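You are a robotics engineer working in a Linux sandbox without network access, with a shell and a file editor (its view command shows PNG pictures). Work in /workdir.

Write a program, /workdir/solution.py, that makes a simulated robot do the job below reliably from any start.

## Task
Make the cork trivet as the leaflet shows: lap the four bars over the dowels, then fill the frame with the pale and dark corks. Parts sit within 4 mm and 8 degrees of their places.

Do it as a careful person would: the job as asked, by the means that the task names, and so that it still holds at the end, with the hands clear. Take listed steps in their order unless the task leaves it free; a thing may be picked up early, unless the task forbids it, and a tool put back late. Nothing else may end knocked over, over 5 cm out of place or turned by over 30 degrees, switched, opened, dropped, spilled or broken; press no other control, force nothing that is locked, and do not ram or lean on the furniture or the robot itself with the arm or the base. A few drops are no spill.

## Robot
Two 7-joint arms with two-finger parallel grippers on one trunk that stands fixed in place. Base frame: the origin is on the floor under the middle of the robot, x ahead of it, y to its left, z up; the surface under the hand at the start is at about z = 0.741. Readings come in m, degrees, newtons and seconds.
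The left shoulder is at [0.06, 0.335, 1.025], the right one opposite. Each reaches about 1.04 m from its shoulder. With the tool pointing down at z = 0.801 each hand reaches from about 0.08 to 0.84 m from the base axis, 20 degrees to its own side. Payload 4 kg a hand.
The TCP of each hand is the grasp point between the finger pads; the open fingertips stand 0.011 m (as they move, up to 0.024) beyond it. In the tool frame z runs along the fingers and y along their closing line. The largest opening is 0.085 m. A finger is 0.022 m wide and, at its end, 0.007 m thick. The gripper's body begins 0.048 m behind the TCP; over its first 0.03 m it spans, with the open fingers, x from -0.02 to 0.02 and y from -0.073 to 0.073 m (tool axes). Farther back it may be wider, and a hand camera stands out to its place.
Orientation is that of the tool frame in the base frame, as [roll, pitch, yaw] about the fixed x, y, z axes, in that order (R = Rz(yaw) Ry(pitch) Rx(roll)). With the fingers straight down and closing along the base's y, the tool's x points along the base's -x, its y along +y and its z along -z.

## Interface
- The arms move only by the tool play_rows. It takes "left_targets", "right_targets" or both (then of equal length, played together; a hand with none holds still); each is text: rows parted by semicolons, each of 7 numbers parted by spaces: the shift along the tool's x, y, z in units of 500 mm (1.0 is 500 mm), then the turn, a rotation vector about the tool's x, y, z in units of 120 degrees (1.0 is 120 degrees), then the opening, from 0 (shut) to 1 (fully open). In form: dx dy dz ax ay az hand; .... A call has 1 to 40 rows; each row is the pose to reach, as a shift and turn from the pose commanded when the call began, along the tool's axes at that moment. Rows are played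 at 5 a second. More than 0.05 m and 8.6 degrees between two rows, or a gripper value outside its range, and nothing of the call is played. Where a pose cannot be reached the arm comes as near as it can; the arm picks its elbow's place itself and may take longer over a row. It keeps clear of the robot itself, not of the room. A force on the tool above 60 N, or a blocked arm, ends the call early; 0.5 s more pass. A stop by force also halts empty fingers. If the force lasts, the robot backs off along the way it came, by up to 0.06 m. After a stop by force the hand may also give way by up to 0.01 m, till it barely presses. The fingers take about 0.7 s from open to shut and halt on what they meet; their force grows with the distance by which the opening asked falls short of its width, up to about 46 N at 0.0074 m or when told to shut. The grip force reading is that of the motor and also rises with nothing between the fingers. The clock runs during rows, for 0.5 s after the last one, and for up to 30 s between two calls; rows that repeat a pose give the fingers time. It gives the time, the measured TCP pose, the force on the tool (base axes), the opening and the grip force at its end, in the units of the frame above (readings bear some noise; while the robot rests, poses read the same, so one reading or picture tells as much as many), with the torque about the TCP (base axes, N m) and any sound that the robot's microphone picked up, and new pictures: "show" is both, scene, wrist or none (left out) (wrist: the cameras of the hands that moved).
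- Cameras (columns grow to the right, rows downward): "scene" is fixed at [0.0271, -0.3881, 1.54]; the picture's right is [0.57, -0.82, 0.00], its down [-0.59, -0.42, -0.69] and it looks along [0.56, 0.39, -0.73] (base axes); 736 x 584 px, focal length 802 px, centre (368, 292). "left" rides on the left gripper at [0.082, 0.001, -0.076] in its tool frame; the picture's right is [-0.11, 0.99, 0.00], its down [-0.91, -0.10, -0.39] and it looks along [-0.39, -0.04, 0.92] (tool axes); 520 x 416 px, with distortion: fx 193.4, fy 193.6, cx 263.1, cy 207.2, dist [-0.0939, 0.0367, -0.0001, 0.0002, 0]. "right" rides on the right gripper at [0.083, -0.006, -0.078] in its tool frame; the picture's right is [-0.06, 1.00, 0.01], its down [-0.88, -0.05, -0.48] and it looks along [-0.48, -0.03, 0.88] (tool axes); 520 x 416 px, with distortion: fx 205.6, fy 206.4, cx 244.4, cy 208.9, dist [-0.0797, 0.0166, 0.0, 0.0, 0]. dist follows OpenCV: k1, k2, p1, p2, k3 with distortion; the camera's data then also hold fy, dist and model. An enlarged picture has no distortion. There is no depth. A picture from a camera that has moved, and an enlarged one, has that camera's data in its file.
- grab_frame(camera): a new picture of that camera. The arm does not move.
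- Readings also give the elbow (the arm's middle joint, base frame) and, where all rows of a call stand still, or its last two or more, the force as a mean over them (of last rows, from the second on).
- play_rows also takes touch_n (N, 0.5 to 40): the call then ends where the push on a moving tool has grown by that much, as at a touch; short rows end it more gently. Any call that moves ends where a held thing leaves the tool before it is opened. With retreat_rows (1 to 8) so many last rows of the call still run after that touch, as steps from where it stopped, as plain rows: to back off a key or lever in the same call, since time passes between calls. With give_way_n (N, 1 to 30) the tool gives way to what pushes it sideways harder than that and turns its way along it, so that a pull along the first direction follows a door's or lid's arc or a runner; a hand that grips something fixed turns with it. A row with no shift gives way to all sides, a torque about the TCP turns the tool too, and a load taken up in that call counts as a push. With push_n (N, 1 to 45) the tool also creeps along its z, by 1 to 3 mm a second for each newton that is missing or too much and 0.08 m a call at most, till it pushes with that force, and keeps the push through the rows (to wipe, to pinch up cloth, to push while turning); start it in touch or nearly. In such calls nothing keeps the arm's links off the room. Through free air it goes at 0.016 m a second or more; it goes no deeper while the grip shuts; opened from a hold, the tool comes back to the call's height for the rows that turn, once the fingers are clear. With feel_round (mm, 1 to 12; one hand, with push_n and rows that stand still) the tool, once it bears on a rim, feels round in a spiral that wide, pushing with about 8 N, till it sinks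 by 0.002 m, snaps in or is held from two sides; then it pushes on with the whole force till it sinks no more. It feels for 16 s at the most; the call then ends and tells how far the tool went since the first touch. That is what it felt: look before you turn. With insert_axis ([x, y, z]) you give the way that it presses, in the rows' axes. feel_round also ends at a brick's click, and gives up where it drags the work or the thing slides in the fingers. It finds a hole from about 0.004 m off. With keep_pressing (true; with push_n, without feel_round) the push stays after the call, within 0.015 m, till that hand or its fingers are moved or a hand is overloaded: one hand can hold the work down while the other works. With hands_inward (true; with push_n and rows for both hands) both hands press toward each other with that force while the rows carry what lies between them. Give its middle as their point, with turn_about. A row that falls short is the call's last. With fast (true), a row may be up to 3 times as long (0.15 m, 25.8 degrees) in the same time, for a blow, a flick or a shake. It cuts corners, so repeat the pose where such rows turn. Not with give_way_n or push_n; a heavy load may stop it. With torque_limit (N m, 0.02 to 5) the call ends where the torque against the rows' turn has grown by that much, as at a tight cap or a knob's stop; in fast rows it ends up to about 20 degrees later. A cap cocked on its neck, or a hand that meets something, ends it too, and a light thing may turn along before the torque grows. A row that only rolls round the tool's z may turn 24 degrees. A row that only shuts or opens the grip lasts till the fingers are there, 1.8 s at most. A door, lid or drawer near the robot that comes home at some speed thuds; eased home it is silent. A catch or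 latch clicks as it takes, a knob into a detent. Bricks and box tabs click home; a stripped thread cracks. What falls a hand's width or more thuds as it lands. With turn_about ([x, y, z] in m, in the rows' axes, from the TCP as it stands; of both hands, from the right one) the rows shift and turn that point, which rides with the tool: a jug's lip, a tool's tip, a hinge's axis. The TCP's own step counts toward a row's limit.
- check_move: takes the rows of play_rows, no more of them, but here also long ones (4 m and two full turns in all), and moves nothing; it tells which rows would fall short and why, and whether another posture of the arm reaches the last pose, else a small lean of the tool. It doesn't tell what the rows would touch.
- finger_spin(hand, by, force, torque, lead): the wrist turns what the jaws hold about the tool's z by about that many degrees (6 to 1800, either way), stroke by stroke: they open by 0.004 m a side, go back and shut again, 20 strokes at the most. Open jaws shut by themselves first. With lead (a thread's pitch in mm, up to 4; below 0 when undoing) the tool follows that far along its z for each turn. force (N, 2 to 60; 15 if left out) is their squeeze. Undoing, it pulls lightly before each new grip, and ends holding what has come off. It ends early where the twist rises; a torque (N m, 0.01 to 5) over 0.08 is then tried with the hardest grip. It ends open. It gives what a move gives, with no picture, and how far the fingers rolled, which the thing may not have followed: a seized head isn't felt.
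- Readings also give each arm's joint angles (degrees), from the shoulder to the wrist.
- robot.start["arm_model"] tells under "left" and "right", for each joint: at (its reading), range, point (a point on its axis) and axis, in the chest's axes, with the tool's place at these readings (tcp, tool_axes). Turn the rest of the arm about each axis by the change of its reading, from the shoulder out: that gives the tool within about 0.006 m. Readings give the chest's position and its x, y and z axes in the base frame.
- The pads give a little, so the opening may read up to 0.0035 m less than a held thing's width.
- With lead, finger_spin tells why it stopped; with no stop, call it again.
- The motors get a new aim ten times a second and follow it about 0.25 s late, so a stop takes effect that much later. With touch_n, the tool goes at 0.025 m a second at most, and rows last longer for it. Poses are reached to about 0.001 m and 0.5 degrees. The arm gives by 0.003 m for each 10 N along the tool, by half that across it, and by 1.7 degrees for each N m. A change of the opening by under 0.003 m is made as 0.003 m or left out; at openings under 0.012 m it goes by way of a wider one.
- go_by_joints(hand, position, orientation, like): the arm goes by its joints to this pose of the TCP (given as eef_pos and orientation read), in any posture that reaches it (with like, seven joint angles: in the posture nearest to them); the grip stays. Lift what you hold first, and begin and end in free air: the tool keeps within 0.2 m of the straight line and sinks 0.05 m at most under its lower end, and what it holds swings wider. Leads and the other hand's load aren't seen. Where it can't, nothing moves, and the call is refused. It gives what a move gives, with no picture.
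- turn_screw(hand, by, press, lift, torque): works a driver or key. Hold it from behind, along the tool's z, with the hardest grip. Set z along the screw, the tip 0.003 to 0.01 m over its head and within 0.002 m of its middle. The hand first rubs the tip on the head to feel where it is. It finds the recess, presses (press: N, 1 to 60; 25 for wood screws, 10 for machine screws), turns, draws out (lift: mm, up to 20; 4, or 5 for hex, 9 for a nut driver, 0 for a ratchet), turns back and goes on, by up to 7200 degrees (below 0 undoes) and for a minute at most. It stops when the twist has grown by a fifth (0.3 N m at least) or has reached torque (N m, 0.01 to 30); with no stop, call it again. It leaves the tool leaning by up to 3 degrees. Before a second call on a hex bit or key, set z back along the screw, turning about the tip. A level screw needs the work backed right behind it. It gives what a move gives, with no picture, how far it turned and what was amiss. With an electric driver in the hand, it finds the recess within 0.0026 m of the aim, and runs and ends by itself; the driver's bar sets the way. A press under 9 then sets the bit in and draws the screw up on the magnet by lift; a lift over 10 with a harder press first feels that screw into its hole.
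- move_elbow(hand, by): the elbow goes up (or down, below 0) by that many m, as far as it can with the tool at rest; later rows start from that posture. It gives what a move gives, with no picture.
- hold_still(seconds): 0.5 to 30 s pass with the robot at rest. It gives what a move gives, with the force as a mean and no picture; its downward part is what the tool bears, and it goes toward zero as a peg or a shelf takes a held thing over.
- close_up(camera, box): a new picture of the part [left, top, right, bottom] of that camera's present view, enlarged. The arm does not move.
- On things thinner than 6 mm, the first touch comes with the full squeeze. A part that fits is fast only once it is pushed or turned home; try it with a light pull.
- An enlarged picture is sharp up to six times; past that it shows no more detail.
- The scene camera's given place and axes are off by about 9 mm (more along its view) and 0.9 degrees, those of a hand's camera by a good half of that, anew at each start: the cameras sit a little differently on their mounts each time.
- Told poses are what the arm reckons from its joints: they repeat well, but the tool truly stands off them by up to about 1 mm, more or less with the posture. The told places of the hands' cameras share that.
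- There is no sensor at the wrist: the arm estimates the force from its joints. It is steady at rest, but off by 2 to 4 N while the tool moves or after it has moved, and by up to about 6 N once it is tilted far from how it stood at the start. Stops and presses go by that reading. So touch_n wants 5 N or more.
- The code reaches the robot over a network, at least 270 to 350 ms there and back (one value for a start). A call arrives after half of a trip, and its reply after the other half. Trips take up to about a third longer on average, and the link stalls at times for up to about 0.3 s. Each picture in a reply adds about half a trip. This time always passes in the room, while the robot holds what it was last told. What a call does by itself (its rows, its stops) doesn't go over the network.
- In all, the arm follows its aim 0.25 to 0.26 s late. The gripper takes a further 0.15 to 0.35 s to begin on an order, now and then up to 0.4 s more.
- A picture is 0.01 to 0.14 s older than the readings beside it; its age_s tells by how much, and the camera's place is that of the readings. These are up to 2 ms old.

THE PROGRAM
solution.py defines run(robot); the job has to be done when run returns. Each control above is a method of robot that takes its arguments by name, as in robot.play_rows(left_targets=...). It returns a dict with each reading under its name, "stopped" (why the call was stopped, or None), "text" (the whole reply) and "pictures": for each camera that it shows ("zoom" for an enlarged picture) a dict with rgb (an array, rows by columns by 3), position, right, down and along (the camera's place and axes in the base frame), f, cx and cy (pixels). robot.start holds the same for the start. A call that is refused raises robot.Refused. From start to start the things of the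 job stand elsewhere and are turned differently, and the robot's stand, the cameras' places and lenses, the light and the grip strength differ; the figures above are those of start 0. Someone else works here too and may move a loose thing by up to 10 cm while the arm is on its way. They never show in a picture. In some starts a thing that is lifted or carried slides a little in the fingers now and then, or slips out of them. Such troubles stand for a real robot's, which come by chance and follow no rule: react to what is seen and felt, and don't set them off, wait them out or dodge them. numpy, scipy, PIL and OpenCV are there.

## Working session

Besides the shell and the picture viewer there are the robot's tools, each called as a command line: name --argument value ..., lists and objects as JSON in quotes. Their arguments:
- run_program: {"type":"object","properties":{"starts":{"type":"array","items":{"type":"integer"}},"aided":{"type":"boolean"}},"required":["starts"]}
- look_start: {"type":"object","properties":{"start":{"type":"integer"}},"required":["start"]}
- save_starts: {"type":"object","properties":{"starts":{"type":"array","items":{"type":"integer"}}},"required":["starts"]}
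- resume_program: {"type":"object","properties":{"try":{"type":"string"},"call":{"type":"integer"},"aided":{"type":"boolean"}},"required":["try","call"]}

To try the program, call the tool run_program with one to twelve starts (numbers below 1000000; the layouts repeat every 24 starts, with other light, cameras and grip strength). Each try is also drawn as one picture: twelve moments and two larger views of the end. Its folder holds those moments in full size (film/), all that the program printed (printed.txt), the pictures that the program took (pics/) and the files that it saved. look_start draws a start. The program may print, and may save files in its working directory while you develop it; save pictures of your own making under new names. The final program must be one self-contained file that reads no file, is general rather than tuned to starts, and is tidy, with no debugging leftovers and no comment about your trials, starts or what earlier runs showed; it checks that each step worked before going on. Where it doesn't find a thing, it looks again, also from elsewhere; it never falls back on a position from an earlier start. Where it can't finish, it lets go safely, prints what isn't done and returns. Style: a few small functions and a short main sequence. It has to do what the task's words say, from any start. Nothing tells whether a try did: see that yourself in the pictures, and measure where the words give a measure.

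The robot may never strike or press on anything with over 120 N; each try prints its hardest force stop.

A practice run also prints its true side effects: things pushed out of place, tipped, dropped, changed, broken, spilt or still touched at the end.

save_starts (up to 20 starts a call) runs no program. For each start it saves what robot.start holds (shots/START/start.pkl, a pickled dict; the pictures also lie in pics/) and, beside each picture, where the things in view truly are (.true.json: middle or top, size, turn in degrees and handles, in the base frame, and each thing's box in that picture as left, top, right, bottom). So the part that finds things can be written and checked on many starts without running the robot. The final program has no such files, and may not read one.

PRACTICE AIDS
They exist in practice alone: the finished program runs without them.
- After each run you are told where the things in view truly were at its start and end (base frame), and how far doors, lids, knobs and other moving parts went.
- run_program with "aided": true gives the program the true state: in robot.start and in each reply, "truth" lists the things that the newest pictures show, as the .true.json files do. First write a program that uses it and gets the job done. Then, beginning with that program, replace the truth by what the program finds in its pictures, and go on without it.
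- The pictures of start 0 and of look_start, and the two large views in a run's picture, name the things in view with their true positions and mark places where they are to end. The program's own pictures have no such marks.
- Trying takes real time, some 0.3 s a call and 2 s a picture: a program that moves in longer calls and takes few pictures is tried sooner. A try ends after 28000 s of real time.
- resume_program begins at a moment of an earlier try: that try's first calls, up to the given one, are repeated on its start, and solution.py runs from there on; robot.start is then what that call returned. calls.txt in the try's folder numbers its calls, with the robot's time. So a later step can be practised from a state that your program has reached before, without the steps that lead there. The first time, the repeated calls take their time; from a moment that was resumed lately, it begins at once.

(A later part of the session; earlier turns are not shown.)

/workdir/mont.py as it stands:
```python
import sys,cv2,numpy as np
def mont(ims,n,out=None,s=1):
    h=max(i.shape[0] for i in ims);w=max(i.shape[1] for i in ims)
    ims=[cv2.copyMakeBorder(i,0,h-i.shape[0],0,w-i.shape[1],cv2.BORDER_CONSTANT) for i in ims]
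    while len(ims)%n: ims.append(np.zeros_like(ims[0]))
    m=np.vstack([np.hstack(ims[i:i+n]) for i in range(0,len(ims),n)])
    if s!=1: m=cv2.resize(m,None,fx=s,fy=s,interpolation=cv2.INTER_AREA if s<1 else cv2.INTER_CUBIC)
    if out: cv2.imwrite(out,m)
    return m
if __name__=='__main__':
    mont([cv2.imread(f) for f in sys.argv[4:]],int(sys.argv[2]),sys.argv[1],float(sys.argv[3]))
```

run_program --starts '[0]' --aided true

```text
start 0: the program ran to its end; ended at 13 s after 10 calls; force stops 0; side effects: none; picture: runs/003_start0/film.png
truly, at the start (base frame, m): trivet base middle [0.614, -0.06, 0.759], turned -101.0 degrees; teal frame bar middle [0.571, 0.13, 0.756], turned -116.0 degrees; teal frame bar middle [0.734, 0.118, 0.756], turned 76.0 degrees; red frame bar middle [0.626, 0.133, 0.756], turned 67.0 degrees; red frame bar middle [0.688, 0.123, 0.756], turned -114.0 degrees; pale cork middle [0.505, -0.172, 0.759], turned -101.0 degrees; pale cork middle [0.488, -0.259, 0.759], turned 79.0 degrees; dark cork middle [0.675, -0.204, 0.759], turned 79.0 degrees; dark cork middle [0.602, -0.281, 0.759], turned 79.0 degrees; pale cork middle [0.618, -0.194, 0.759], turned -101.0 degrees; pale cork middle [0.658, -0.292, 0.759], turned 79.0 degrees; dark cork middle [0.562, -0.183, 0.759], turned -101.0 degrees; dark cork middle [0.545, -0.27, 0.759], turned 79.0 degrees; green poster colour jar middle [0.714, 0.266, 0.763], turned -76.0 degrees; project board middle [0.614, -0.06, 0.745], turned -101.0 degrees; paint caddy middle [0.608, 0.394, 0.753], turned -91.0 degrees
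truly, at the end (base frame, m): trivet base middle [0.614, -0.06, 0.759], turned -101.0 degrees; teal frame bar middle [0.571, 0.13, 0.756], turned -116.0 degrees; teal frame bar middle [0.734, 0.118, 0.756], turned 76.0 degrees; red frame bar middle [0.626, 0.133, 0.756], turned 67.0 degrees; red frame bar middle [0.688, 0.123, 0.756], turned -114.0 degrees; pale cork middle [0.505, -0.172, 0.759], turned -101.0 degrees; pale cork middle [0.488, -0.259, 0.759], turned 79.0 degrees; dark cork middle [0.675, -0.204, 0.759], turned 79.0 degrees; dark cork middle [0.602, -0.281, 0.759], turned 79.0 degrees; pale cork middle [0.618, -0.194, 0.759], turned -101.0 degrees; pale cork middle [0.658, -0.292, 0.759], turned 79.0 degrees; dark cork middle [0.562, -0.183, 0.759], turned -101.0 degrees; dark cork middle [0.545, -0.27, 0.759], turned 79.0 degrees; project board middle [0.614, -0.06, 0.745], turned -101.0 degrees; trivet leaflet middle [0.9, -0.01, 0.869], turned -104.0 degrees; green poster colour jar middle [0.714, 0.266, 0.763], turned -76.0 degrees

2.25 times; it has an f, cx and cy of its own
scene {'position': array([ 0.0271, -0.3881,  1.54  ]), 'right': array([ 0.573 , -0.8195,  0.    ]), 'down': array([-0.5949, -0.4159, -0.6878]), 'along': array([ 0.5637,  0.3942, -0.7259]), 'f': 802.3, 'cx': 368.0, 'cy': 292.0, 'age_s': 0.083, 'rgb': (584, 736, 3)}
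z1 {'position': array([ 0.0271, -0.3881,  1.54  ]), 'right': array([ 0.573 , -0.8195,  0.    ]), 'down': array([-0.5949, -0.4159, -0.6878]), 'along': array([ 0.5637,  0.3942, -0.7259]), 'f': 1491.1, 'cx': 52.0, 'cy': 542.7, 'age_s': 0.093, 'rgb': (584, 736, 3)}
z2 {'position': array([ 0.0271, -0.3881,  1.54  ]), 'right': array([ 0.573 , -0.8195,  0.    ]), 'down': array([-0.5949, -0.4159, -0.6878]), 'along': array([ 0.5637,  0.3942, -0.7259]), 'f': 3470.5, 'cx': -354.4, 'cy': 527.8, 'age_s': 0.068, 'rgb': (584, 736, 3)}
z3 {'position': array([ 0.0271, -0.3881,  1.54  ]), 'right': array([ 0.573 , -0.8195,  0.    ]), 'down': array([-0.5949, -0.4159, -0.6878]), 'along': array([ 0.5637,  0.3942, -0.7259]), 'f': 3276.4, 'cx': 196.5, 'cy': 110.3, 'age_s': 0.078, 'rgb': (584, 736, 3)}
z4 {'position': array([ 0.0271, -0.3881,  1.54  ]), 'right': array([ 0.573 , -0.8195,  0.    ]), 'down': array([-0.5949, -0.4159, -0.6878]), 'along': array([ 0.5637,  0.3942, -0.7259]), 'f': 3123.5, 'cx': 593.8, 'cy': 397.1, 'age_s': 0.089, 'rgb': (584, 736, 3)}
z5 {'position': array([ 0.0271, -0.3881,  1.54  ]), 'right': array([ 0.573 , -0.8195,  0.    ]), 'down': array([-0.5949, -0.4159, -0.6878]), 'along': array([ 0.5637,  0.3942, -0.7259]), 'f': 2602.9, 'cx': -92.7, 'cy': -123.3, 'age_s': 0.083, 'rgb': (584, 736, 3)}
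l1 {'position': array([ 0.5319, -0.0436,  0.9237]), 'right': array([0.2937, 0.9558, 0.0088]), 'down': array([ 0.8799, -0.2738,  0.3883]), 'along': array([ 0.3735, -0.1063, -0.9215]), 'f': 193.4, 'cx': 263.1, 'cy': 207.2, 'fy': 193.6, 'dist': array([-0.0939,  0.0367, -0.0001,  0.0002,  0.    ]), 'model': 'radial', 'age_s': 0.08, 'rgb': (416, 520, 3)}
l1z {'position': array([ 0.532 , -0.0431,  0.9239]), 'right': array([0.2936, 0.9559, 0.0077]), 'down': array([ 0.8795, -0.2732,  0.3895]), 'along': array([ 0.3744, -0.1076, -0.921 ]), 'f': 435.5, 'cx': 267.7, 'cy': 254.8, 'age_s': 0.094, 'rgb': (417, 520, 3)}
l1f {'position': array([ 0.532 , -0.0431,  0.924 ]), 'right': array([0.2937, 0.9558, 0.0077]), 'down': array([ 0.8795, -0.2733,  0.3896]), 'along': array([ 0.3744, -0.1077, -0.921 ]), 'f': 182.6, 'cx': 262.6, 'cy': 207.7, 'age_s': 0.095, 'rgb': (417, 520, 3)}
```

```bash
cd /workdir; ls runs/003_start0 runs/003_start0/pics; cat runs/003_start0/calls.txt | cut -c1-200; cut -c1-600 runs/003_start0/printed.txt | sed -n 1,60p; python3 - <<'E'
import pickle,cv2
from mont import mont
S=pickle.load(open('runs/003_start0/S.pkl','rb'))
g=lambda k:S[k]['rgb'][...,::-1]
mont([g(k) for k in['z1','z2','z3','z4']],2,'tmp/m1.png')
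mont([g(k) for k in['z5','l1','l1z','l1f']],2,'tmp/m2.png')
E
```

```text
runs/003_start0:
S.pkl
calls.txt
film
film.png
pics
printed.txt
solution.py

runs/003_start0/pics:
000_left.json
000_left.png
000_right.json
000_right.png
000_scene.json
000_scene.png
002_scene.json
002_scene.png
003_zoom.json
003_zoom.png
004_zoom.json
004_zoom.png
005_zoom.json
005_zoom.png
006_zoom.json
006_zoom.png
007_zoom.json
007_zoom.png
008_left.json
008_left.png
008_scene.json
008_scene.png
009_zoom.json
009_zoom.png
010_zoom.json
010_zoom.png
1 1.5 s play_rows
2 4.6 s play_rows
3 5.1 s close_up
4 5.7 s close_up
5 6.2 s close_up
6 6.7 s close_up
7 7.4 s close_up
8 11.6 s play_rows
9 12.3 s close_up
10 12.8 s close_up
[{'name': 'trivet base', 'centre': [0.614, -0.06, 0.759], 'size': [0.142, 0.142, 0.024], 'yaw': -101.0, 'tilt': 0, 'foot_top_z': [0.747, 0.771]}, {'name': 'teal frame bar', 'centre': [0.571, 0.13, 0.756], 'size': [0.142, 0.017, 0.017], 'yaw': -116.0, 'tilt': 0, 'foot_top_z': [0.747, 0.764]}, {'name': 'teal frame bar', 'centre': [0.734, 0.118, 0.756], 'size': [0.142, 0.017, 0.017], 'yaw': 76.0, 'tilt': 0, 'foot_top_z': [0.747, 0.764]}, {'name': 'red frame bar', 'centre': [0.626, 0.133, 0.756], 'size': [0.142, 0.017, 0.017], 'yaw': 67.0, 'tilt': 0, 'foot_top_z': [0.747, 0.764]}, {'name': 'red fr
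time_s: 1.5
left_eef_pos: [0.5201, 0.1598, 1.0396]
left_orientation: [-179.9, 0.0, -179.9]
left_wrist_force: [0.3, 0.2, -0.2]
left_ft_torque: [0.09, -0.04, 0.01]
left_width: 0.0851
left_grip_force: 0.1
left_joint angles: [-4.3, 31.4, -43.0, 73.6, 21.0, 82.8, 142.9]
left_elbow: [0.274, 0.353, 1.3861]
right_eef_pos: [0.35, -0.3995, 1.05]
right_orientation: [179.9, 0.1, -180.0]
right_wrist_force: [-4.8, -0.9, -0.5]
right_ft_torque: [0.26, -0.56, 0.06]
right_width: 0.0851
right_grip_force: 0.1
right_joint angles: [-84.7, 29.1, -102.5, 105.0, 28.5, 82.7, 156.6]
right_elbow: [0.0651, -0.529, 1.3961]
right joints allow a turn about the tool's z of: [360.0, -60.0]
chest position: [-0.0, 0.0001, 1.0248]
chest axes: [[1.0, -0.0001, 0.0], [0.0001, 1.0, 0.0], [0.0, 0.0, 1.0]]
time_s: 4.6
left_eef_pos: [0.3505, 0.4001, 1.0503]
left_orientation: [-179.9, 0.1, 180.0]
left_wrist_force: [0.2, 0.8, -1.6]
left_ft_torque: [0.0, -0.01, 0.13]
left_width: 0.0851
left_grip_force: 0.1
left_joint angles: [-91.5, 14.9, -92.3, 104.9, 15.3, 76.1, 175.3]
left_elbow: [0.045, 0.432, 1.4328]
right_eef_pos: [0.3502, -0.3994, 1.0502]
right_orientation: [-180.0, 0.0, -180.0]
right_wrist_force: [-4.1, 0.1, -0.3]
right_ft_torque: [0.07, -0.51, 0.0]
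right_width: 0.0851
right_grip_force: 0.0
right_joint angles: [-84.6, 29.0, -102.4, 104.9, 28.5, 82.8, 156.6]
right_elbow: [0.0661, -0.5289, 1.3961]
left joints allow a turn about the tool's z of: [60.0, -360.0]
chest position: [-0.0, 0.0001, 1.0248]
chest axes: [[1.0, 0.0001, 0.0], [-0.0001, 1.0, 0.0], [0.0, 0.0, 1.0]]
time_s: 11.6
left_eef_pos: [0.6125, -0.0591, 0.8484]
left_orientation: [179.7, -0.1, 169.1]
left_wrist_force: [1.4, -1.4, 1.0]
left_ft_torque: [0.36, 0.18, 0.1]
left_width: 0.0851
left_grip_force: 0.1
left_joint angles: [23.0, 67.8, -47.0, 39.5, 43.1, 84.0, 140.0]
left_elbow: [0.4199, 0.1851, 1.1881]
right_eef_pos: [0.3502, -0.3994, 1.0502]
right_orientation: [-180.0, 0.0, -180.0]
right_wrist_force: [-3.0, -0.7, 0.7]
right_ft_torque: [0.09, -0.3, 0.08]
right_width: 0.0851
right_grip_force: 0.0
right_joint angles: [-84.6, 29.0, -102.4, 104.9, 28.5, 82.8, 156.6]
right_elbow: [0.0661, -0.5289, 1.3961]
left joints allow a turn about the tool's z of: [40.0, -340.0]
chest position: [-0.0, 0.0001, 1.0248]
```

View /workdir/tmp/m1.png

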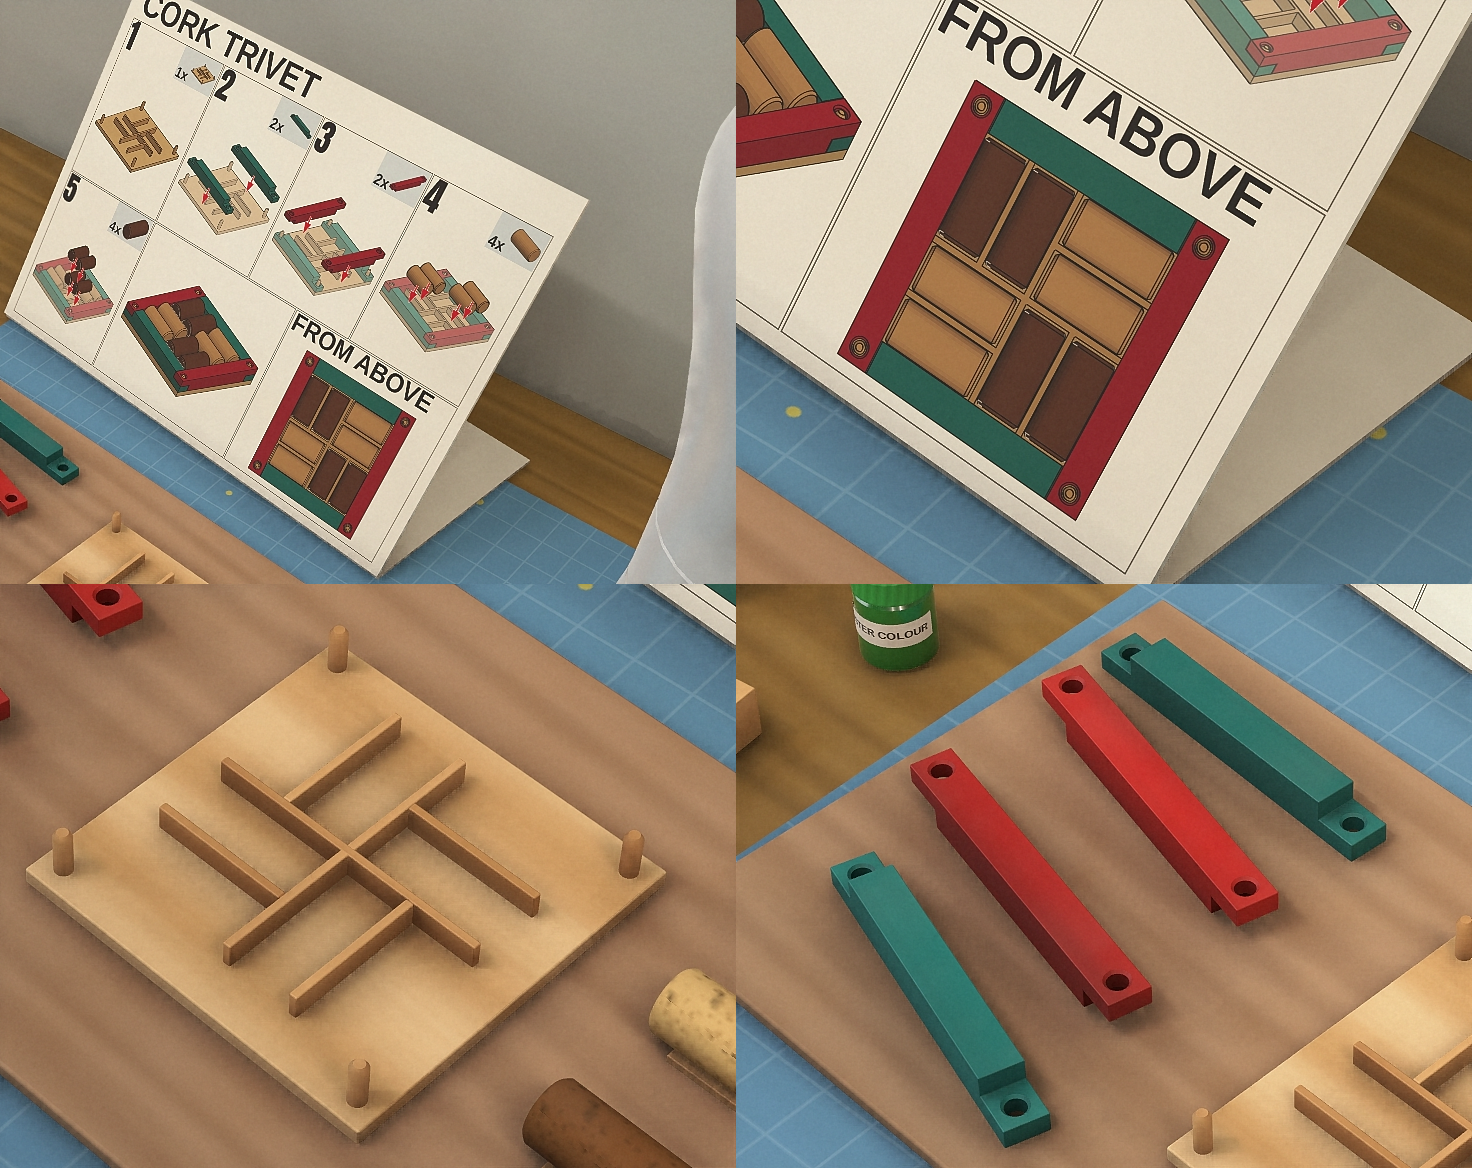

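View /workdir/tmp/m2.png

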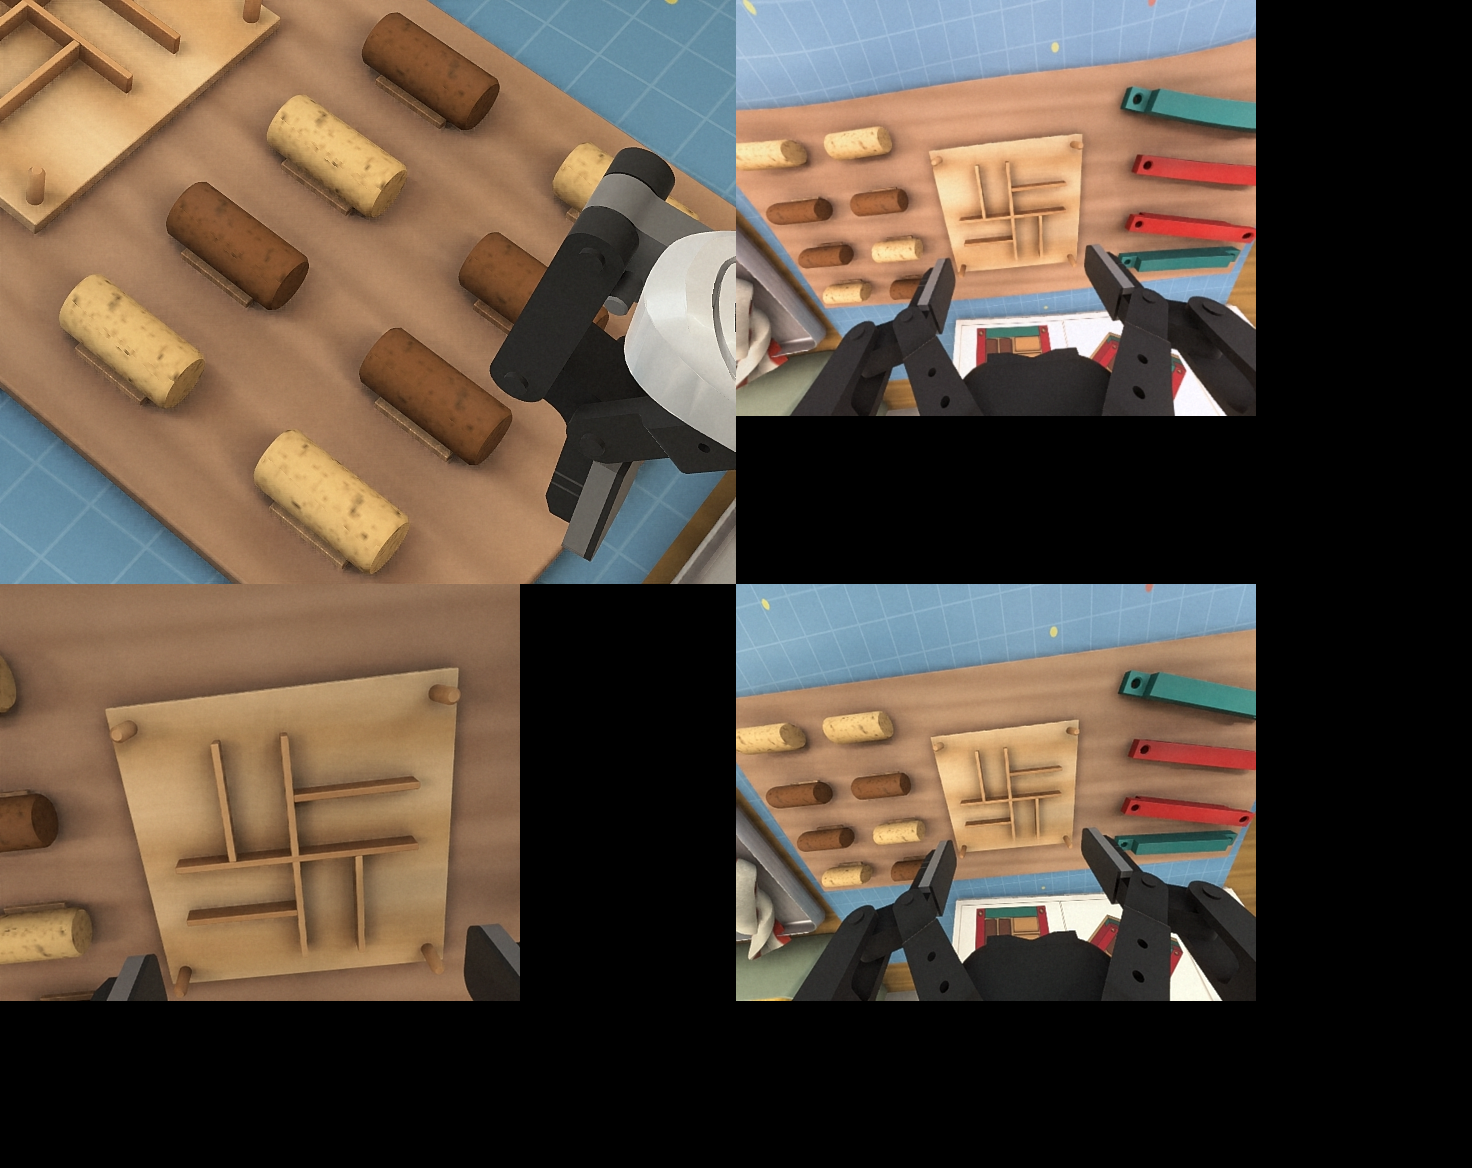

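```bash
cd /workdir; cat > proto.py <<'E'
import numpy as np, pickle
from scipy.spatial.transform import Rotation as Rot
LOG=[]
def down(yaw,pitch=0,roll=0):
    return Rot.from_euler('ZYX',[yaw,180+pitch,roll],degrees=True)
def tip(w): return 0.011+np.sqrt(0.0575**2-(0.037-(0.085-w)/2)**2)-0.044
class Arm:
    def __init__(s,robot,h):
        s.robot,s.h,s.r,s.g=robot,h,robot.start,0.085
    @property
    def p(s): return np.array(s.r[s.h+'_eef_pos'])
    @property
    def R(s): return Rot.from_euler('xyz',s.r[s.h+'_orientation'],degrees=True)
    def move(s,p=None,R=None,g=None,step=0.03,hold=2,**k):
        p=s.p if p is None else np.array(p); R=s.R if R is None else R
        if g is not None: s.g=g
        d=s.R.inv().apply(p-s.p); w=(s.R.inv()*R).as_rotvec(degrees=True)
        n=min(int(max(np.linalg.norm(d)/step,np.linalg.norm(w)/7))+1,40-hold)
        t=';'.join(' '.join('%.6f'%v for v in [*(d*i/n/0.5),*(w*i/n/120),s.g/0.085]) for i in list(range(1,n+1))+[n]*hold)
        s.r=r=s.robot.play_rows(**{s.h+'_targets':t},**k)
        print(s.h,'t',r['time_s'],'err',np.round((s.p-p)*1000,1),np.round((s.R*R.inv()).as_rotvec(degrees=True),1),'F',r[s.h+'_wrist_force'],'w',r[s.h+'_width'],r[s.h+'_grip_force'],'q',r[s.h+'_joint angles'],r['stopped'])
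        extra=[l for l in r['text'].split('\n') if not l.startswith(('left','right','chest','time_s'))]
        if extra: print('   ',extra)
        return r
    def go(s,p,R,g=None):
        s.move(p,R,g); s.move(p,R)
    def shot(s,tag,box=(0,0,520,416),cam=None):
        z=s.robot.close_up(camera=cam or s.h,box=list(box))
        LOG.append(dict(tag=tag,hand=cam or s.h,pic=z['pictures']['zoom'],p=s.p,R=s.R.as_matrix(),w=s.r[s.h+'_width'],truth=z.get('truth')))
        return z
    def aim(s,tag,pts,cam=None):
        c=s.robot.grab_frame(camera=cam or s.h)['pictures'][cam or s.h] if cam else None
        if c is None:
            m=s.robot.start['pictures'][s.h]; R0=Rot.from_euler('xyz',s.robot.start[s.h+'_orientation'],degrees=True); p0=np.array(s.robot.start[s.h+'_eef_pos'])
            D=s.R*R0.inv(); c=dict(m,position=s.p+D.apply(m['position']-p0),**{k:D.apply(m[k]) for k in('right','down','along')})
        q=(np.array(pts)-c['position'])@np.array([c['right'],c['down'],c['along']]).T
        uv=q[:,:2]/q[:,2:]*c['f']+[c['cx'],c['cy']]
        H,W=c['rgb'].shape[:2]
        lo=np.clip(uv.min(0)-8,0,[W-20,H-20]);hi=np.clip(uv.max(0)+8,20,[W,H])
        return s.shot(tag,[int(v) for v in(*lo,*hi)],cam)
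def sq(c,r,h=0.015): return [c+np.array([a,b,z]) for a in(-r,r) for b in(-r,r) for z in(-h,h)]
def run(robot):
    try: main(robot)
    finally: pickle.dump(LOG,open('log.pkl','wb'))
E
cat proto.py > solution.py; cat >> solution.py <<'E'
def main(robot):
    T=robot.start['truth']
    B=[t for t in T if t['name']=='trivet base'][0]
    b=np.array(B['centre']);L=B['size'][0];yaw=B['yaw']+90;z0=B['foot_top_z'][0]
    Rb=Rot.from_euler('z',yaw,degrees=True)
    l,r=Arm(robot,'left'),Arm(robot,'right')
    r.move([0.4,-0.35,1.05],down(-30))
    for y,pt,dz,off in[(0,0,0.1,0),(0,0,0.06,0.02),(45,0,0.08,0),(90,0,0.08,0),(90,20,0.08,0),(90,-15,0.12,0),(20,-20,0.08,0)]:
        R=down(yaw+y,pt); p=b+[0,0,dz]-R.apply([off+0.02,0,0])
        l.go(p,R); l.aim('base',sq(b,0.08))
    l.shot('full')
    for g in(0.06,0.04,0.02,0):
        l.move(g=g,hold=4); l.shot('fing')
    bars=[t for t in T if 'bar' in t['name']]
    bars.sort(key=lambda t:(t['name'][0]=='r',t['centre'][0]))
    S=L/2-L*0.1207/2
    places=[((S,0),90),((-S,0),90),((0,-S),0),((0,S),0)]
    for t,(xy,a) in zip(bars,places):
        c=np.array(t['centre']);w=L*0.1207
        R=down(t['yaw']%180)
        l.go([c[0],c[1],z0+0.1],R,0.04)
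        l.aim('bar',sq(c,0.08))
        zg=z0+w-0.009+tip(w)
        l.move([c[0],c[1],zg+0.02],R,0.036)
        l.move([c[0],c[1],zg],R,touch_n=8)
        l.move(g=0,hold=2)
        l.move([c[0],c[1],zg+0.05],R)
        l.shot('held')
        d=b+Rb.apply([*xy,0]);R=down(yaw+a)
        l.move([d[0],d[1],zg+0.05],R)
        l.go([d[0],d[1],zg+0.03],R)
        l.shot('over')
        l.aim('over_scene',sq(b,0.1),'scene')
        l.move([d[0],d[1],zg+0.003],R,touch_n=8,step=0.004)
        l.shot('seated')
        l.move(g=0.026,hold=2)
        l.move(l.p+[0,0,0.07])
        l.aim('after',sq(b,0.09))
        print([ (t['name'],t['centre'],t['yaw'],t['tilt']) for t in LOG[-1]['truth'] if 'bar' in t['name'] or 'base' in t['name']])
    l.move([0.4,0.35,1.0],down(30))
    l.aim('end',sq(b,0.09),'scene')
E
```

```text
(no output)
```

run_program --starts '[0]' --aided true

```text
start 0: the program ran to its end; ended at 162 s after 110 calls; force stops 0; side effects: none; picture: runs/004_start0/film.png
truly, at the start (base frame, m): trivet base middle [0.614, -0.06, 0.759], turned -101.0 degrees; teal frame bar middle [0.571, 0.13, 0.756], turned -116.0 degrees; teal frame bar middle [0.734, 0.118, 0.756], turned 76.0 degrees; red frame bar middle [0.626, 0.133, 0.756], turned 67.0 degrees; red frame bar middle [0.688, 0.123, 0.756], turned -114.0 degrees; pale cork middle [0.505, -0.172, 0.759], turned -101.0 degrees; pale cork middle [0.488, -0.259, 0.759], turned 79.0 degrees; dark cork middle [0.675, -0.204, 0.759], turned 79.0 degrees; dark cork middle [0.602, -0.281, 0.759], turned 79.0 degrees; pale cork middle [0.618, -0.194, 0.759], turned -101.0 degrees; pale cork middle [0.658, -0.292, 0.759], turned 79.0 degrees; dark cork middle [0.562, -0.183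, 0.759], turned -101.0 degrees; dark cork middle [0.545, -0.27, 0.759], turned 79.0 degrees; green poster colour jar middle [0.714, 0.266, 0.763], turned -76.0 degrees; project board middle [0.614, -0.06, 0.745], turned -101.0 degrees; paint caddy middle [0.608, 0.394, 0.753], turned -91.0 degrees
truly, at the end (base frame, m): trivet base middle [0.614, -0.06, 0.759], turned -101.0 degrees; teal frame bar middle [0.676, -0.072, 0.762], turned -101.0 degrees; teal frame bar middle [0.551, -0.048, 0.769], turned 79.0 degrees; red frame bar middle [0.603, -0.122, 0.771], turned -11.0 degrees; red frame bar middle [0.626, 0.002, 0.769], turned 168.0 degrees; pale cork middle [0.505, -0.172, 0.759], turned -101.0 degrees; pale cork middle [0.488, -0.259, 0.759], turned 79.0 degrees; dark cork middle [0.675, -0.204, 0.759], turned 79.0 degrees; dark cork middle [0.602, -0.281, 0.759], turned 79.0 degrees; pale cork middle [0.618, -0.194, 0.759], turned -101.0 degrees; pale cork middle [0.658, -0.292, 0.759], turned 79.0 degrees; dark cork middle [0.562, -0.183, 0.759], turned -101.0 degrees; dark cork middle [0.545, -0.27, 0.759], turned 79.0 degrees; paint caddy middle [0.608, 0.394, 0.753], turned -91.0 degrees; green bangle middle [0.499, 0.59, 0.747], turned 39.0 degrees; black poster colour jar middle [0.696, 0.355, 0.763], turned -102.0 degrees
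 0), ('teal frame bar', [0.55, -0.048, 0.772], 80.0, 15), ('red frame bar', [0.603, -0.122, 0.77], -11.0, 1), ('red frame bar', [0.688, 0.123, 0.756], -114.0, 0)]
left t 131.4 err [ 0.4  0.3 -0.6] [-0.3 -0.1  0. ] F [0.7, -0.6, 0.4] w 0.04 0.0 q [11.7, 60.1, -18.7, 47.2, 16.6, 74.6, 88.3] None
left t 132.9 err [ 0.7 -0.8  0.2] [ 0.2  0.2 -0.1] F [0.4, -0.9, -0.6] w 0.04 0.1 q [12.1, 60.4, -18.5, 46.2, 16.7, 75.6, 88.3] None
left t 135.0 err [-0.3 -0.1 -0.3] [-0.2 -0.1 -0.1] F [0.7, -0.1, 0.3] w 0.0361 0.1 q [11.5, 62.7, -18.2, 50.4, 17.2, 68.8, 87.7] None
left t 137.1 err [ 0.   0.5 -0.1] [-0.2 -0.1 -0.1] F [0.2, 0.5, -0.4] w 0.0361 0.0 q [11.5, 64.1, -18.0, 51.2, 17.4, 66.7, 87.5] None
left t 139.2 err [ 0.1 -0.1  0.2] [ 0.3  0.3 -0. ] F [-0.4, 0.7, -0.4] w 0.0171 46.0 q [11.8, 64.4, -17.8, 50.3, 17.5, 67.6, 87.4] None
left t 140.8 err [-0.1  0.4  0.2] [-0.1 -0.1  0.4] F [0.8, -0.6, 0.1] w 0.0171 45.5 q [11.6, 60.9, -18.4, 48.5, 16.7, 72.5, 87.6] None
left t 145.1 err [-0.4 -0.4 -0.6] [-0.  -0.1 -0.1] F [0.1, -0.1, -1.1] w 0.0171 45.7 q [18.6, 62.3, -32.8, 50.7, 30.0, 73.6, 146.5] None
left t 146.5 err [ 0.4  0.2 -0.4] [-0.  -0.1 -0. ] F [0.4, -0.8, 0.4] w 0.0171 45.9 q [18.5, 63.5, -32.4, 51.7, 30.4, 71.5, 146.2] None
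left t 147.9 err [ 0.5  0.1 -0.1] [-0.  -0.1 -0. ] F [0.5, -0.9, 0.5] w 0.0171 45.5 q [18.5, 63.5, -32.4, 51.7, 30.4, 71.5, 146.2] None
left t 151.7 err [-0.2  0.1 13.3] [-0.  -0.1 -0. ] F [-0.3, -0.1, 0.3] w 0.0171 45.8 q [18.5, 64.4, -32.1, 52.4, 30.8, 69.9, 145.8] stopped in row 7 (left hand): the force on the tool changed by as much as was asked; the commanded pose now lies on the row's line, as far along as the tool got
    ["stopped in row 7 (left hand): the force on the tool changed by as much as was asked; the commanded pose now lies on the row's line, as far along as the tool got"]
left t 154.0 err [ 0.  -0.1  0. ] [0. 0. 0.] F [-0.1, -0.7, -0.1] w 0.026 0.2 q [18.5, 64.4, -32.1, 52.4, 30.7, 69.9, 145.8] None
left t 155.9 err [ 0.  -0.8  0.4] [0.  0.1 0. ] F [-0.1, 0.0, -0.6] w 0.026 0.2 q [19.1, 60.4, -33.2, 47.4, 29.1, 78.4, 147.6] None
[('trivet base', [0.614, -0.06, 0.759], -101.0, 0), ('teal frame bar', [0.676, -0.072, 0.762], -101.0, 0), ('teal frame bar', [0.551, -0.048, 0.769], 79.0, 14), ('red frame bar', [0.603, -0.122, 0.771], -11.0, 0), ('red frame bar', [0.626, 0.002, 0.769], 168.0, 18)]
left t 160.7 err [1.1 0.8 0. ] [-0.   0.2 -0. ] F [-0.2, 0.4, -1.4] w 0.026 0.0 q [-31.8, 10.2, -32.8, 106.1, 6.0, 65.7, 147.0] None
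```

```bash
cd /workdir; cut -c1-190 runs/004_start0/printed.txt | sed -n 1,56p; python3 - <<'E'
import pickle,cv2
from mont import mont
S=pickle.load(open('runs/004_start0/log.pkl','rb'))
print([(i,s['tag'],s['pic']['rgb'].shape[:2]) for i,s in enumerate(S)])
g=lambda k:S[k]['pic']['rgb'][...,::-1]
mont([g(k) for k in range(12)],4,'tmp/m1.png',0.8)
mont([g(k) for k in [12,13,14,16,17,20,22,23,26]],3,'tmp/m2.png')
E
```

```text
right t 2.1 err [-0.3  0.3 -0.2] [-0.2 -0.1  0.2] F [-1.7, -0.3, -1.4] w 0.0851 0.1 q [-63.4, 19.1, -78.3, 99.0, 19.3, 77.6, 131.6] None
left t 5.5 err [-0.2  0.5 -0.3] [-0.1 -0.1  0.2] F [2.2, -1.8, 0.5] w 0.0851 0.0 q [26.9, 68.4, -35.5, 30.0, 32.7, 86.4, 147.0] None
left t 7.0 err [ 0.4 -0.2  0.6] [ 0.2  0.2 -0.3] F [2.1, -0.9, 0.4] w 0.0851 0.0 q [27.6, 69.1, -35.4, 27.8, 32.9, 88.0, 148.0] None
left t 9.2 err [-0.2 -0.3  0.1] [-0.2 -0.1  0.2] F [0.2, 0.3, -0.2] w 0.0851 0.1 q [28.5, 74.5, -34.5, 22.0, 33.1, 87.0, 150.0] None
left t 10.6 err [-0.2 -0.1 -0.2] [-0.2 -0.1  0.2] F [0.3, 0.4, -0.2] w 0.0851 0.0 q [28.5, 74.5, -34.5, 22.2, 33.1, 86.8, 150.0] None
left t 13.8 err [ 0.1  0.  -0.5] [ 0.6 -0.1 -0.4] F [0.4, 0.6, -1.2] w 0.0851 0.2 q [26.2, 66.5, -29.1, 36.7, 27.4, 81.1, 103.0] None
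left t 15.3 err [0.2 0.1 0.7] [-0.2 -0.   0.1] F [0.1, 0.8, -0.9] w 0.0851 0.0 q [25.7, 66.2, -29.4, 37.3, 27.0, 80.5, 102.7] None
left t 18.4 err [-0.4  0.3 -0.6] [-0.1  0.  -0. ] F [0.2, -0.7, -0.2] w 0.0851 0.1 q [26.5, 62.3, -21.8, 44.4, 19.7, 75.9, 59.0] None
left t 19.9 err [ 0.2 -0.5  0.3] [-0.1  0.  -0.1] F [0.0, 0.0, -0.1] w 0.0851 0.1 q [26.6, 62.4, -21.8, 43.9, 19.7, 76.2, 59.1] None
left t 22.2 err [0.3 0.3 0.3] [ 0.4 -0.1 -0.1] F [1.1, -1.2, 0.4] w 0.0851 0.1 q [11.7, 61.3, -34.1, 57.0, 12.3, 60.8, 67.5] None
left t 23.7 err [-0.1  0.1  0.2] [-0.2  0.   0.3] F [1.1, -1.1, 0.6] w 0.0851 0.0 q [11.2, 61.1, -34.4, 57.8, 12.0, 59.9, 67.4] None
left t 26.7 err [ 0.6 -0.1 -0.1] [0.2 0.3 0.1] F [0.6, -0.1, -0.6] w 0.0851 0.0 q [37.2, 69.5, -15.9, 19.8, 27.7, 99.4, 59.7] None
left t 28.1 err [-0.9  0.  -0.4] [-0.3 -0.   0.1] F [0.9, 1.2, -0.9] w 0.0851 0.2 q [36.8, 68.2, -16.1, 22.9, 27.6, 97.4, 58.8] None
left t 32.1 err [ 0.2 -0.2  0.2] [ 0.1  0.  -0.2] F [-0.3, 1.5, 0.4] w 0.0851 0.0 q [29.8, 56.0, -25.0, 62.5, 43.6, 58.5, 107.2] None
left t 33.5 err [ 0.2 -0.3  0.1] [ 0.1  0.  -0.1] F [-0.4, 1.6, 0.2] w 0.0851 0.1 q [29.8, 56.0, -25.0, 62.5, 43.6, 58.5, 107.2] None
left t 36.9 err [ 0.1  1.  -0.3] [0. 0. 0.] F [0.6, 1.1, -0.3] w 0.0605 0.2 q [29.7, 55.9, -25.0, 62.6, 43.6, 58.4, 107.2] None
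left t 39.6 err [0. 0. 0.] [0. 0. 0.] F [0.6, 1.4, -0.4] w 0.0403 0.0 q [29.7, 55.9, -25.0, 62.6, 43.6, 58.4, 107.2] None
left t 42.5 err [0. 0. 0.] [0. 0. 0.] F [0.5, 1.0, -0.3] w 0.0204 0.0 q [29.7, 55.9, -25.0, 62.6, 43.6, 58.4, 107.2] None
left t 45.2 err [0. 0. 0.] [0. 0. 0.] F [0.7, 1.1, -0.3] w 0.0 33.0 q [29.7, 55.9, -25.0, 62.6, 43.6, 58.4, 107.2] None
left t 48.8 err [-0.1 -0.2  0.2] [-0.2 -0.2 -0.1] F [0.1, 0.5, -0.9] w 0.04 0.1 q [8.0, 45.7, -24.0, 80.4, 20.0, 57.9, 79.9] None
left t 50.2 err [ 0.  -0.4 -0.1] [ 0.3  0.1 -0.1] F [-0.2, 0.7, -1.1] w 0.04 0.0 q [8.3, 45.9, -23.8, 79.8, 20.1, 58.7, 79.9] None
left t 52.4 err [-0.5  0.2 -0.2] [-0.   0.1  0.4] F [0.1, -0.1, -0.1] w 0.0361 0.2 q [8.8, 49.7, -22.5, 82.3, 21.5, 52.4, 78.3] None
left t 54.4 err [0.8 0.5 0.1] [-0.1  0.  -0.1] F [0.4, -0.6, 1.0] w 0.0361 0.2 q [9.0, 51.4, -22.0, 82.8, 22.3, 50.1, 78.2] None
left t 56.3 err [0.  0.  0.2] [0. 0. 0.] F [0.7, -0.5, 1.2] w 0.0171 45.8 q [9.0, 51.4, -22.0, 82.8, 22.3, 50.1, 78.2] None
left t 57.9 err [-0.9 -0.4 -0.3] [-0.1  0.  -0.1] F [0.1, 0.8, -0.9] w 0.0171 46.0 q [8.3, 47.2, -23.6, 81.1, 20.7, 56.0, 79.3] None
left t 61.6 err [-4.3  6.9 -1.1] [ 0.  -0.3 -0.5] F [0.1, -0.5, -1.2] w 0.0171 45.6 q [32.8, 80.9, -17.3, 1.2, 17.5, 97.7, 68.4] None
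left t 62.9 err [-3.1  4.4  9.4] [-0.1 -0.5 -0.4] F [-0.8, -0.6, -1.4] w 0.0171 45.8 q [32.7, 81.2, -17.3, 2.4, 17.4, 96.1, 68.0] None
left t 63.9 err [-2.5  3.4  5.2] [-0.1 -0.6  0.1] F [-0.9, -0.2, -0.2] w 0.0171 45.7 q [32.8, 81.7, -17.2, 2.0, 17.4, 95.8, 67.5] None
left t 68.3 err [-2.7  1.3 13.3] [-0.1 -0.3  0.1] F [-0.5, -0.2, 0.1] w 0.0171 45.7 q [32.9, 83.0, -10.3, 2.2, 10.4, 94.7, 67.6] stopped in row 9 (left hand): the force on the tool changed b
    ["stopped in row 9 (left hand): the force on the tool changed by as much as was asked; the commanded pose now lies on the row's line, as far along as the tool got"]
left t 71.2 err [ 0.4 -0.1  0. ] [-0.1  0.   0. ] F [0.2, -1.0, -1.6] w 0.026 0.0 q [32.9, 83.0, -10.3, 2.2, 10.4, 94.6, 67.5] None
left t 72.5 err [ -0.8   0.4 -58.7] [-0.  -0.1  0. ] F [0.7, -1.2, -0.1] w 0.026 0.2 q [33.0, 82.2, -10.3, 1.8, 10.3, 95.6, 67.6] None
[('trivet base', [0.611, -0.059, 0.759], -101.0, 0), ('teal frame bar', [0.674, -0.071, 0.769], -101.0, 14), ('teal frame bar', [0.734, 0.118, 0.756], 76.0, 0), ('red frame bar', [0.626, 0.1
left t 75.7 err [ 1.   1.  -0.4] [-0.3  0.1 -0.3] F [0.9, -0.3, -0.4] w 0.04 0.1 q [14.9, 69.7, -12.8, 24.0, 11.7, 86.8, 84.3] None
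left t 77.2 err [ 0.1 -0.8 -0.1] [0.2 0.3 0.2] F [1.4, 0.0, 0.6] w 0.04 0.0 q [15.4, 70.3, -12.5, 22.4, 11.8, 88.1, 83.7] None
left t 79.3 err [ 0.6  0.6 -0.3] [ 0.1 -0.1  0.2] F [-0.3, 0.1, -0.2] w 0.0361 0.1 q [14.7, 71.2, -12.4, 29.3, 12.0, 80.0, 83.0] None
left t 81.3 err [-0.3 -0.2 -0.6] [ 0.1 -0.1 -0.3] F [-0.2, 0.5, 0.6] w 0.0361 0.0 q [14.6, 72.1, -12.4, 31.0, 12.2, 77.4, 83.2] None
left t 83.4 err [0.  0.  0.5] [-0.  -0.1 -0. ] F [-0.4, 0.7, 0.8] w 0.0171 45.8 q [14.7, 72.1, -12.4, 31.0, 12.2, 77.5, 83.2] None
left t 85.1 err [-0.3  0.2  0. ] [-0.3 -0.   0.1] F [-0.5, -0.4, -1.5] w 0.0171 45.8 q [14.8, 69.9, -12.6, 26.8, 11.6, 83.8, 83.4] None
left t 88.7 err [0.3 0.5 0.4] [-0.2  0.4 -0.2] F [-0.4, 1.6, -0.8] w 0.0171 45.8 q [31.6, 54.3, -12.5, 61.8, 10.8, 65.1, 57.6] None
left t 90.1 err [-0.2 -0.3  0. ] [ 0.4 -0.5  0.2] F [-0.1, 0.4, -0.4] w 0.0171 46.3 q [32.4, 55.5, -11.8, 63.2, 11.6, 62.3, 56.2] None
left t 91.7 err [-0.  -0.1 -0.4] [-0.1  0.2 -0.3] F [-0.1, 0.1, -0.4] w 0.0171 45.5 q [31.8, 55.8, -12.3, 62.8, 11.2, 62.6, 57.3] None
left t 95.4 err [ 0.9 -0.2 13.1] [-0.2  0.2  0.2] F [0.6, 0.5, 1.8] w 0.0171 45.7 q [31.8, 56.8, -12.1, 63.2, 11.3, 61.1, 56.7] stopped in row 6 (left hand): the force on the tool changed by
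    ["stopped in row 6 (left hand): the force on the tool changed by as much as was asked; the commanded pose now lies on the row's line, as far along as the tool got"]
left t 97.9 err [ 0.  -0.2  0. ] [0. 0. 0.] F [0.5, 0.4, 1.4] w 0.026 0.0 q [31.8, 56.8, -12.1, 63.2, 11.3, 61.1, 56.7] None
left t 99.8 err [-0.9  0.3  0.1] [0. 0. 0.] F [0.8, 0.5, -0.2] w 0.026 0.0 q [31.7, 52.1, -13.0, 59.4, 10.7, 69.5, 57.3] None
[('trivet base', [0.613, -0.059, 0.759], -101.0, 0), ('teal frame bar', [0.676, -0.072, 0.769], -101.0, 14), ('teal frame bar', [0.551, -0.047, 0.77], 79.0, 14), ('red frame bar', [0.626, 0.
left t 103.0 err [ 0.4 -0.4 -0.1] [-0.  -0.1  0.1] F [0.3, -0.5, -1.8] w 0.04 0.1 q [11.1, 50.7, -16.7, 67.2, 14.3, 64.0, 84.6] None
left t 104.5 err [-0.4  0.5  0. ] [-0.  -0.1  0.1] F [1.0, 0.1, -1.3] w 0.04 0.1 q [11.0, 50.6, -16.7, 67.4, 14.3, 63.9, 84.6] None
left t 106.6 err [0.4 0.2 0.1] [ 0.4  0.2 -0.2] F [0.4, 0.2, -0.6] w 0.0361 0.1 q [11.5, 54.3, -16.0, 69.1, 15.5, 58.9, 84.0] None
left t 108.7 err [-0.1 -0.4  0.1] [-0.  -0.1 -0.2] F [0.4, -0.3, 0.5] w 0.0361 0.0 q [11.4, 55.7, -15.9, 70.4, 15.8, 55.9, 83.8] None
left t 110.8 err [0.  0.  0.2] [0. 0. 0.] F [0.5, 0.0, 0.9] w 0.0171 46.1 q [11.4, 55.6, -15.9, 70.4, 15.8, 56.0, 83.8] None
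left t 112.4 err [-0.4  0.2 -0.1] [-0.1 -0.2  0.3] F [-0.5, 0.8, -1.0] w 0.0171 45.8 q [11.0, 51.7, -16.7, 68.6, 14.9, 61.4, 84.0] None
left t 116.5 err [0.  0.5 0.7] [-0.2  0.1  0.1] F [0.6, 0.6, -1.0] w 0.0171 45.7 q [33.9, 71.3, -30.2, 26.9, 28.4, 85.1, 143.9] None
left t 118.0 err [-0.4 -0.1 -0.8] [ 0.2  0.3 -0.4] F [1.0, -1.2, -0.9] w 0.0171 45.6 q [33.9, 72.7, -29.9, 27.6, 28.6, 83.5, 144.1] None
left t 119.5 err [-0.2 -0.2  0.3] [ 0.  -0.4  0.1] F [0.5, -0.7, -0.1] w 0.0171 46.0 q [33.7, 71.8, -29.8, 29.5, 28.7, 82.0, 142.9] None
[(0, 'base', (417, 520)), (1, 'base', (417, 520)), (2, 'base', (417, 520)), (3, 'base', (417, 520)), (4, 'base', (417, 520)), (5, 'base', (417, 520)), (6, 'base', (417, 520)), (7, 'full', (417, 520)), (8, 'fing', (417, 520)), (9, 'fing', (417, 520)), (10, 'fing', (417, 520)), (11, 'fing', (417, 520)), (12, 'bar', (417, 520)), (13, 'held', (417, 520)), (14, 'over', (417, 520)), (15, 'over_scene', (584, 736)), (16, 'seated', (417, 520)), (17, 'after', (417, 520)), (18, 'bar', (417, 520)), (19, 'held', (417, 520)), (20, 'over', (417, 520)), (21, 'over_scene', (584, 736)), (22, 'seated', (417, 520)), (23, 'after', (417, 520)), (24, 'bar', (417, 520)), (25, 'held', (417, 520)), (26, 'over', (417, 520)), (27, 'over_scene', (584, 736)), (28, 'seated', (417, 520)), (29, 'after', (417, 520)), (30, 'bar', (417, 520)), (31, 'held', (417, 520)), (32, 'over', (417, 520)), (33, 'over_scene', (584, 736)), (34, 'seated', (417, 520)), (35, 'after', (417, 520)), (36, 'end', (584, 736))]
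```

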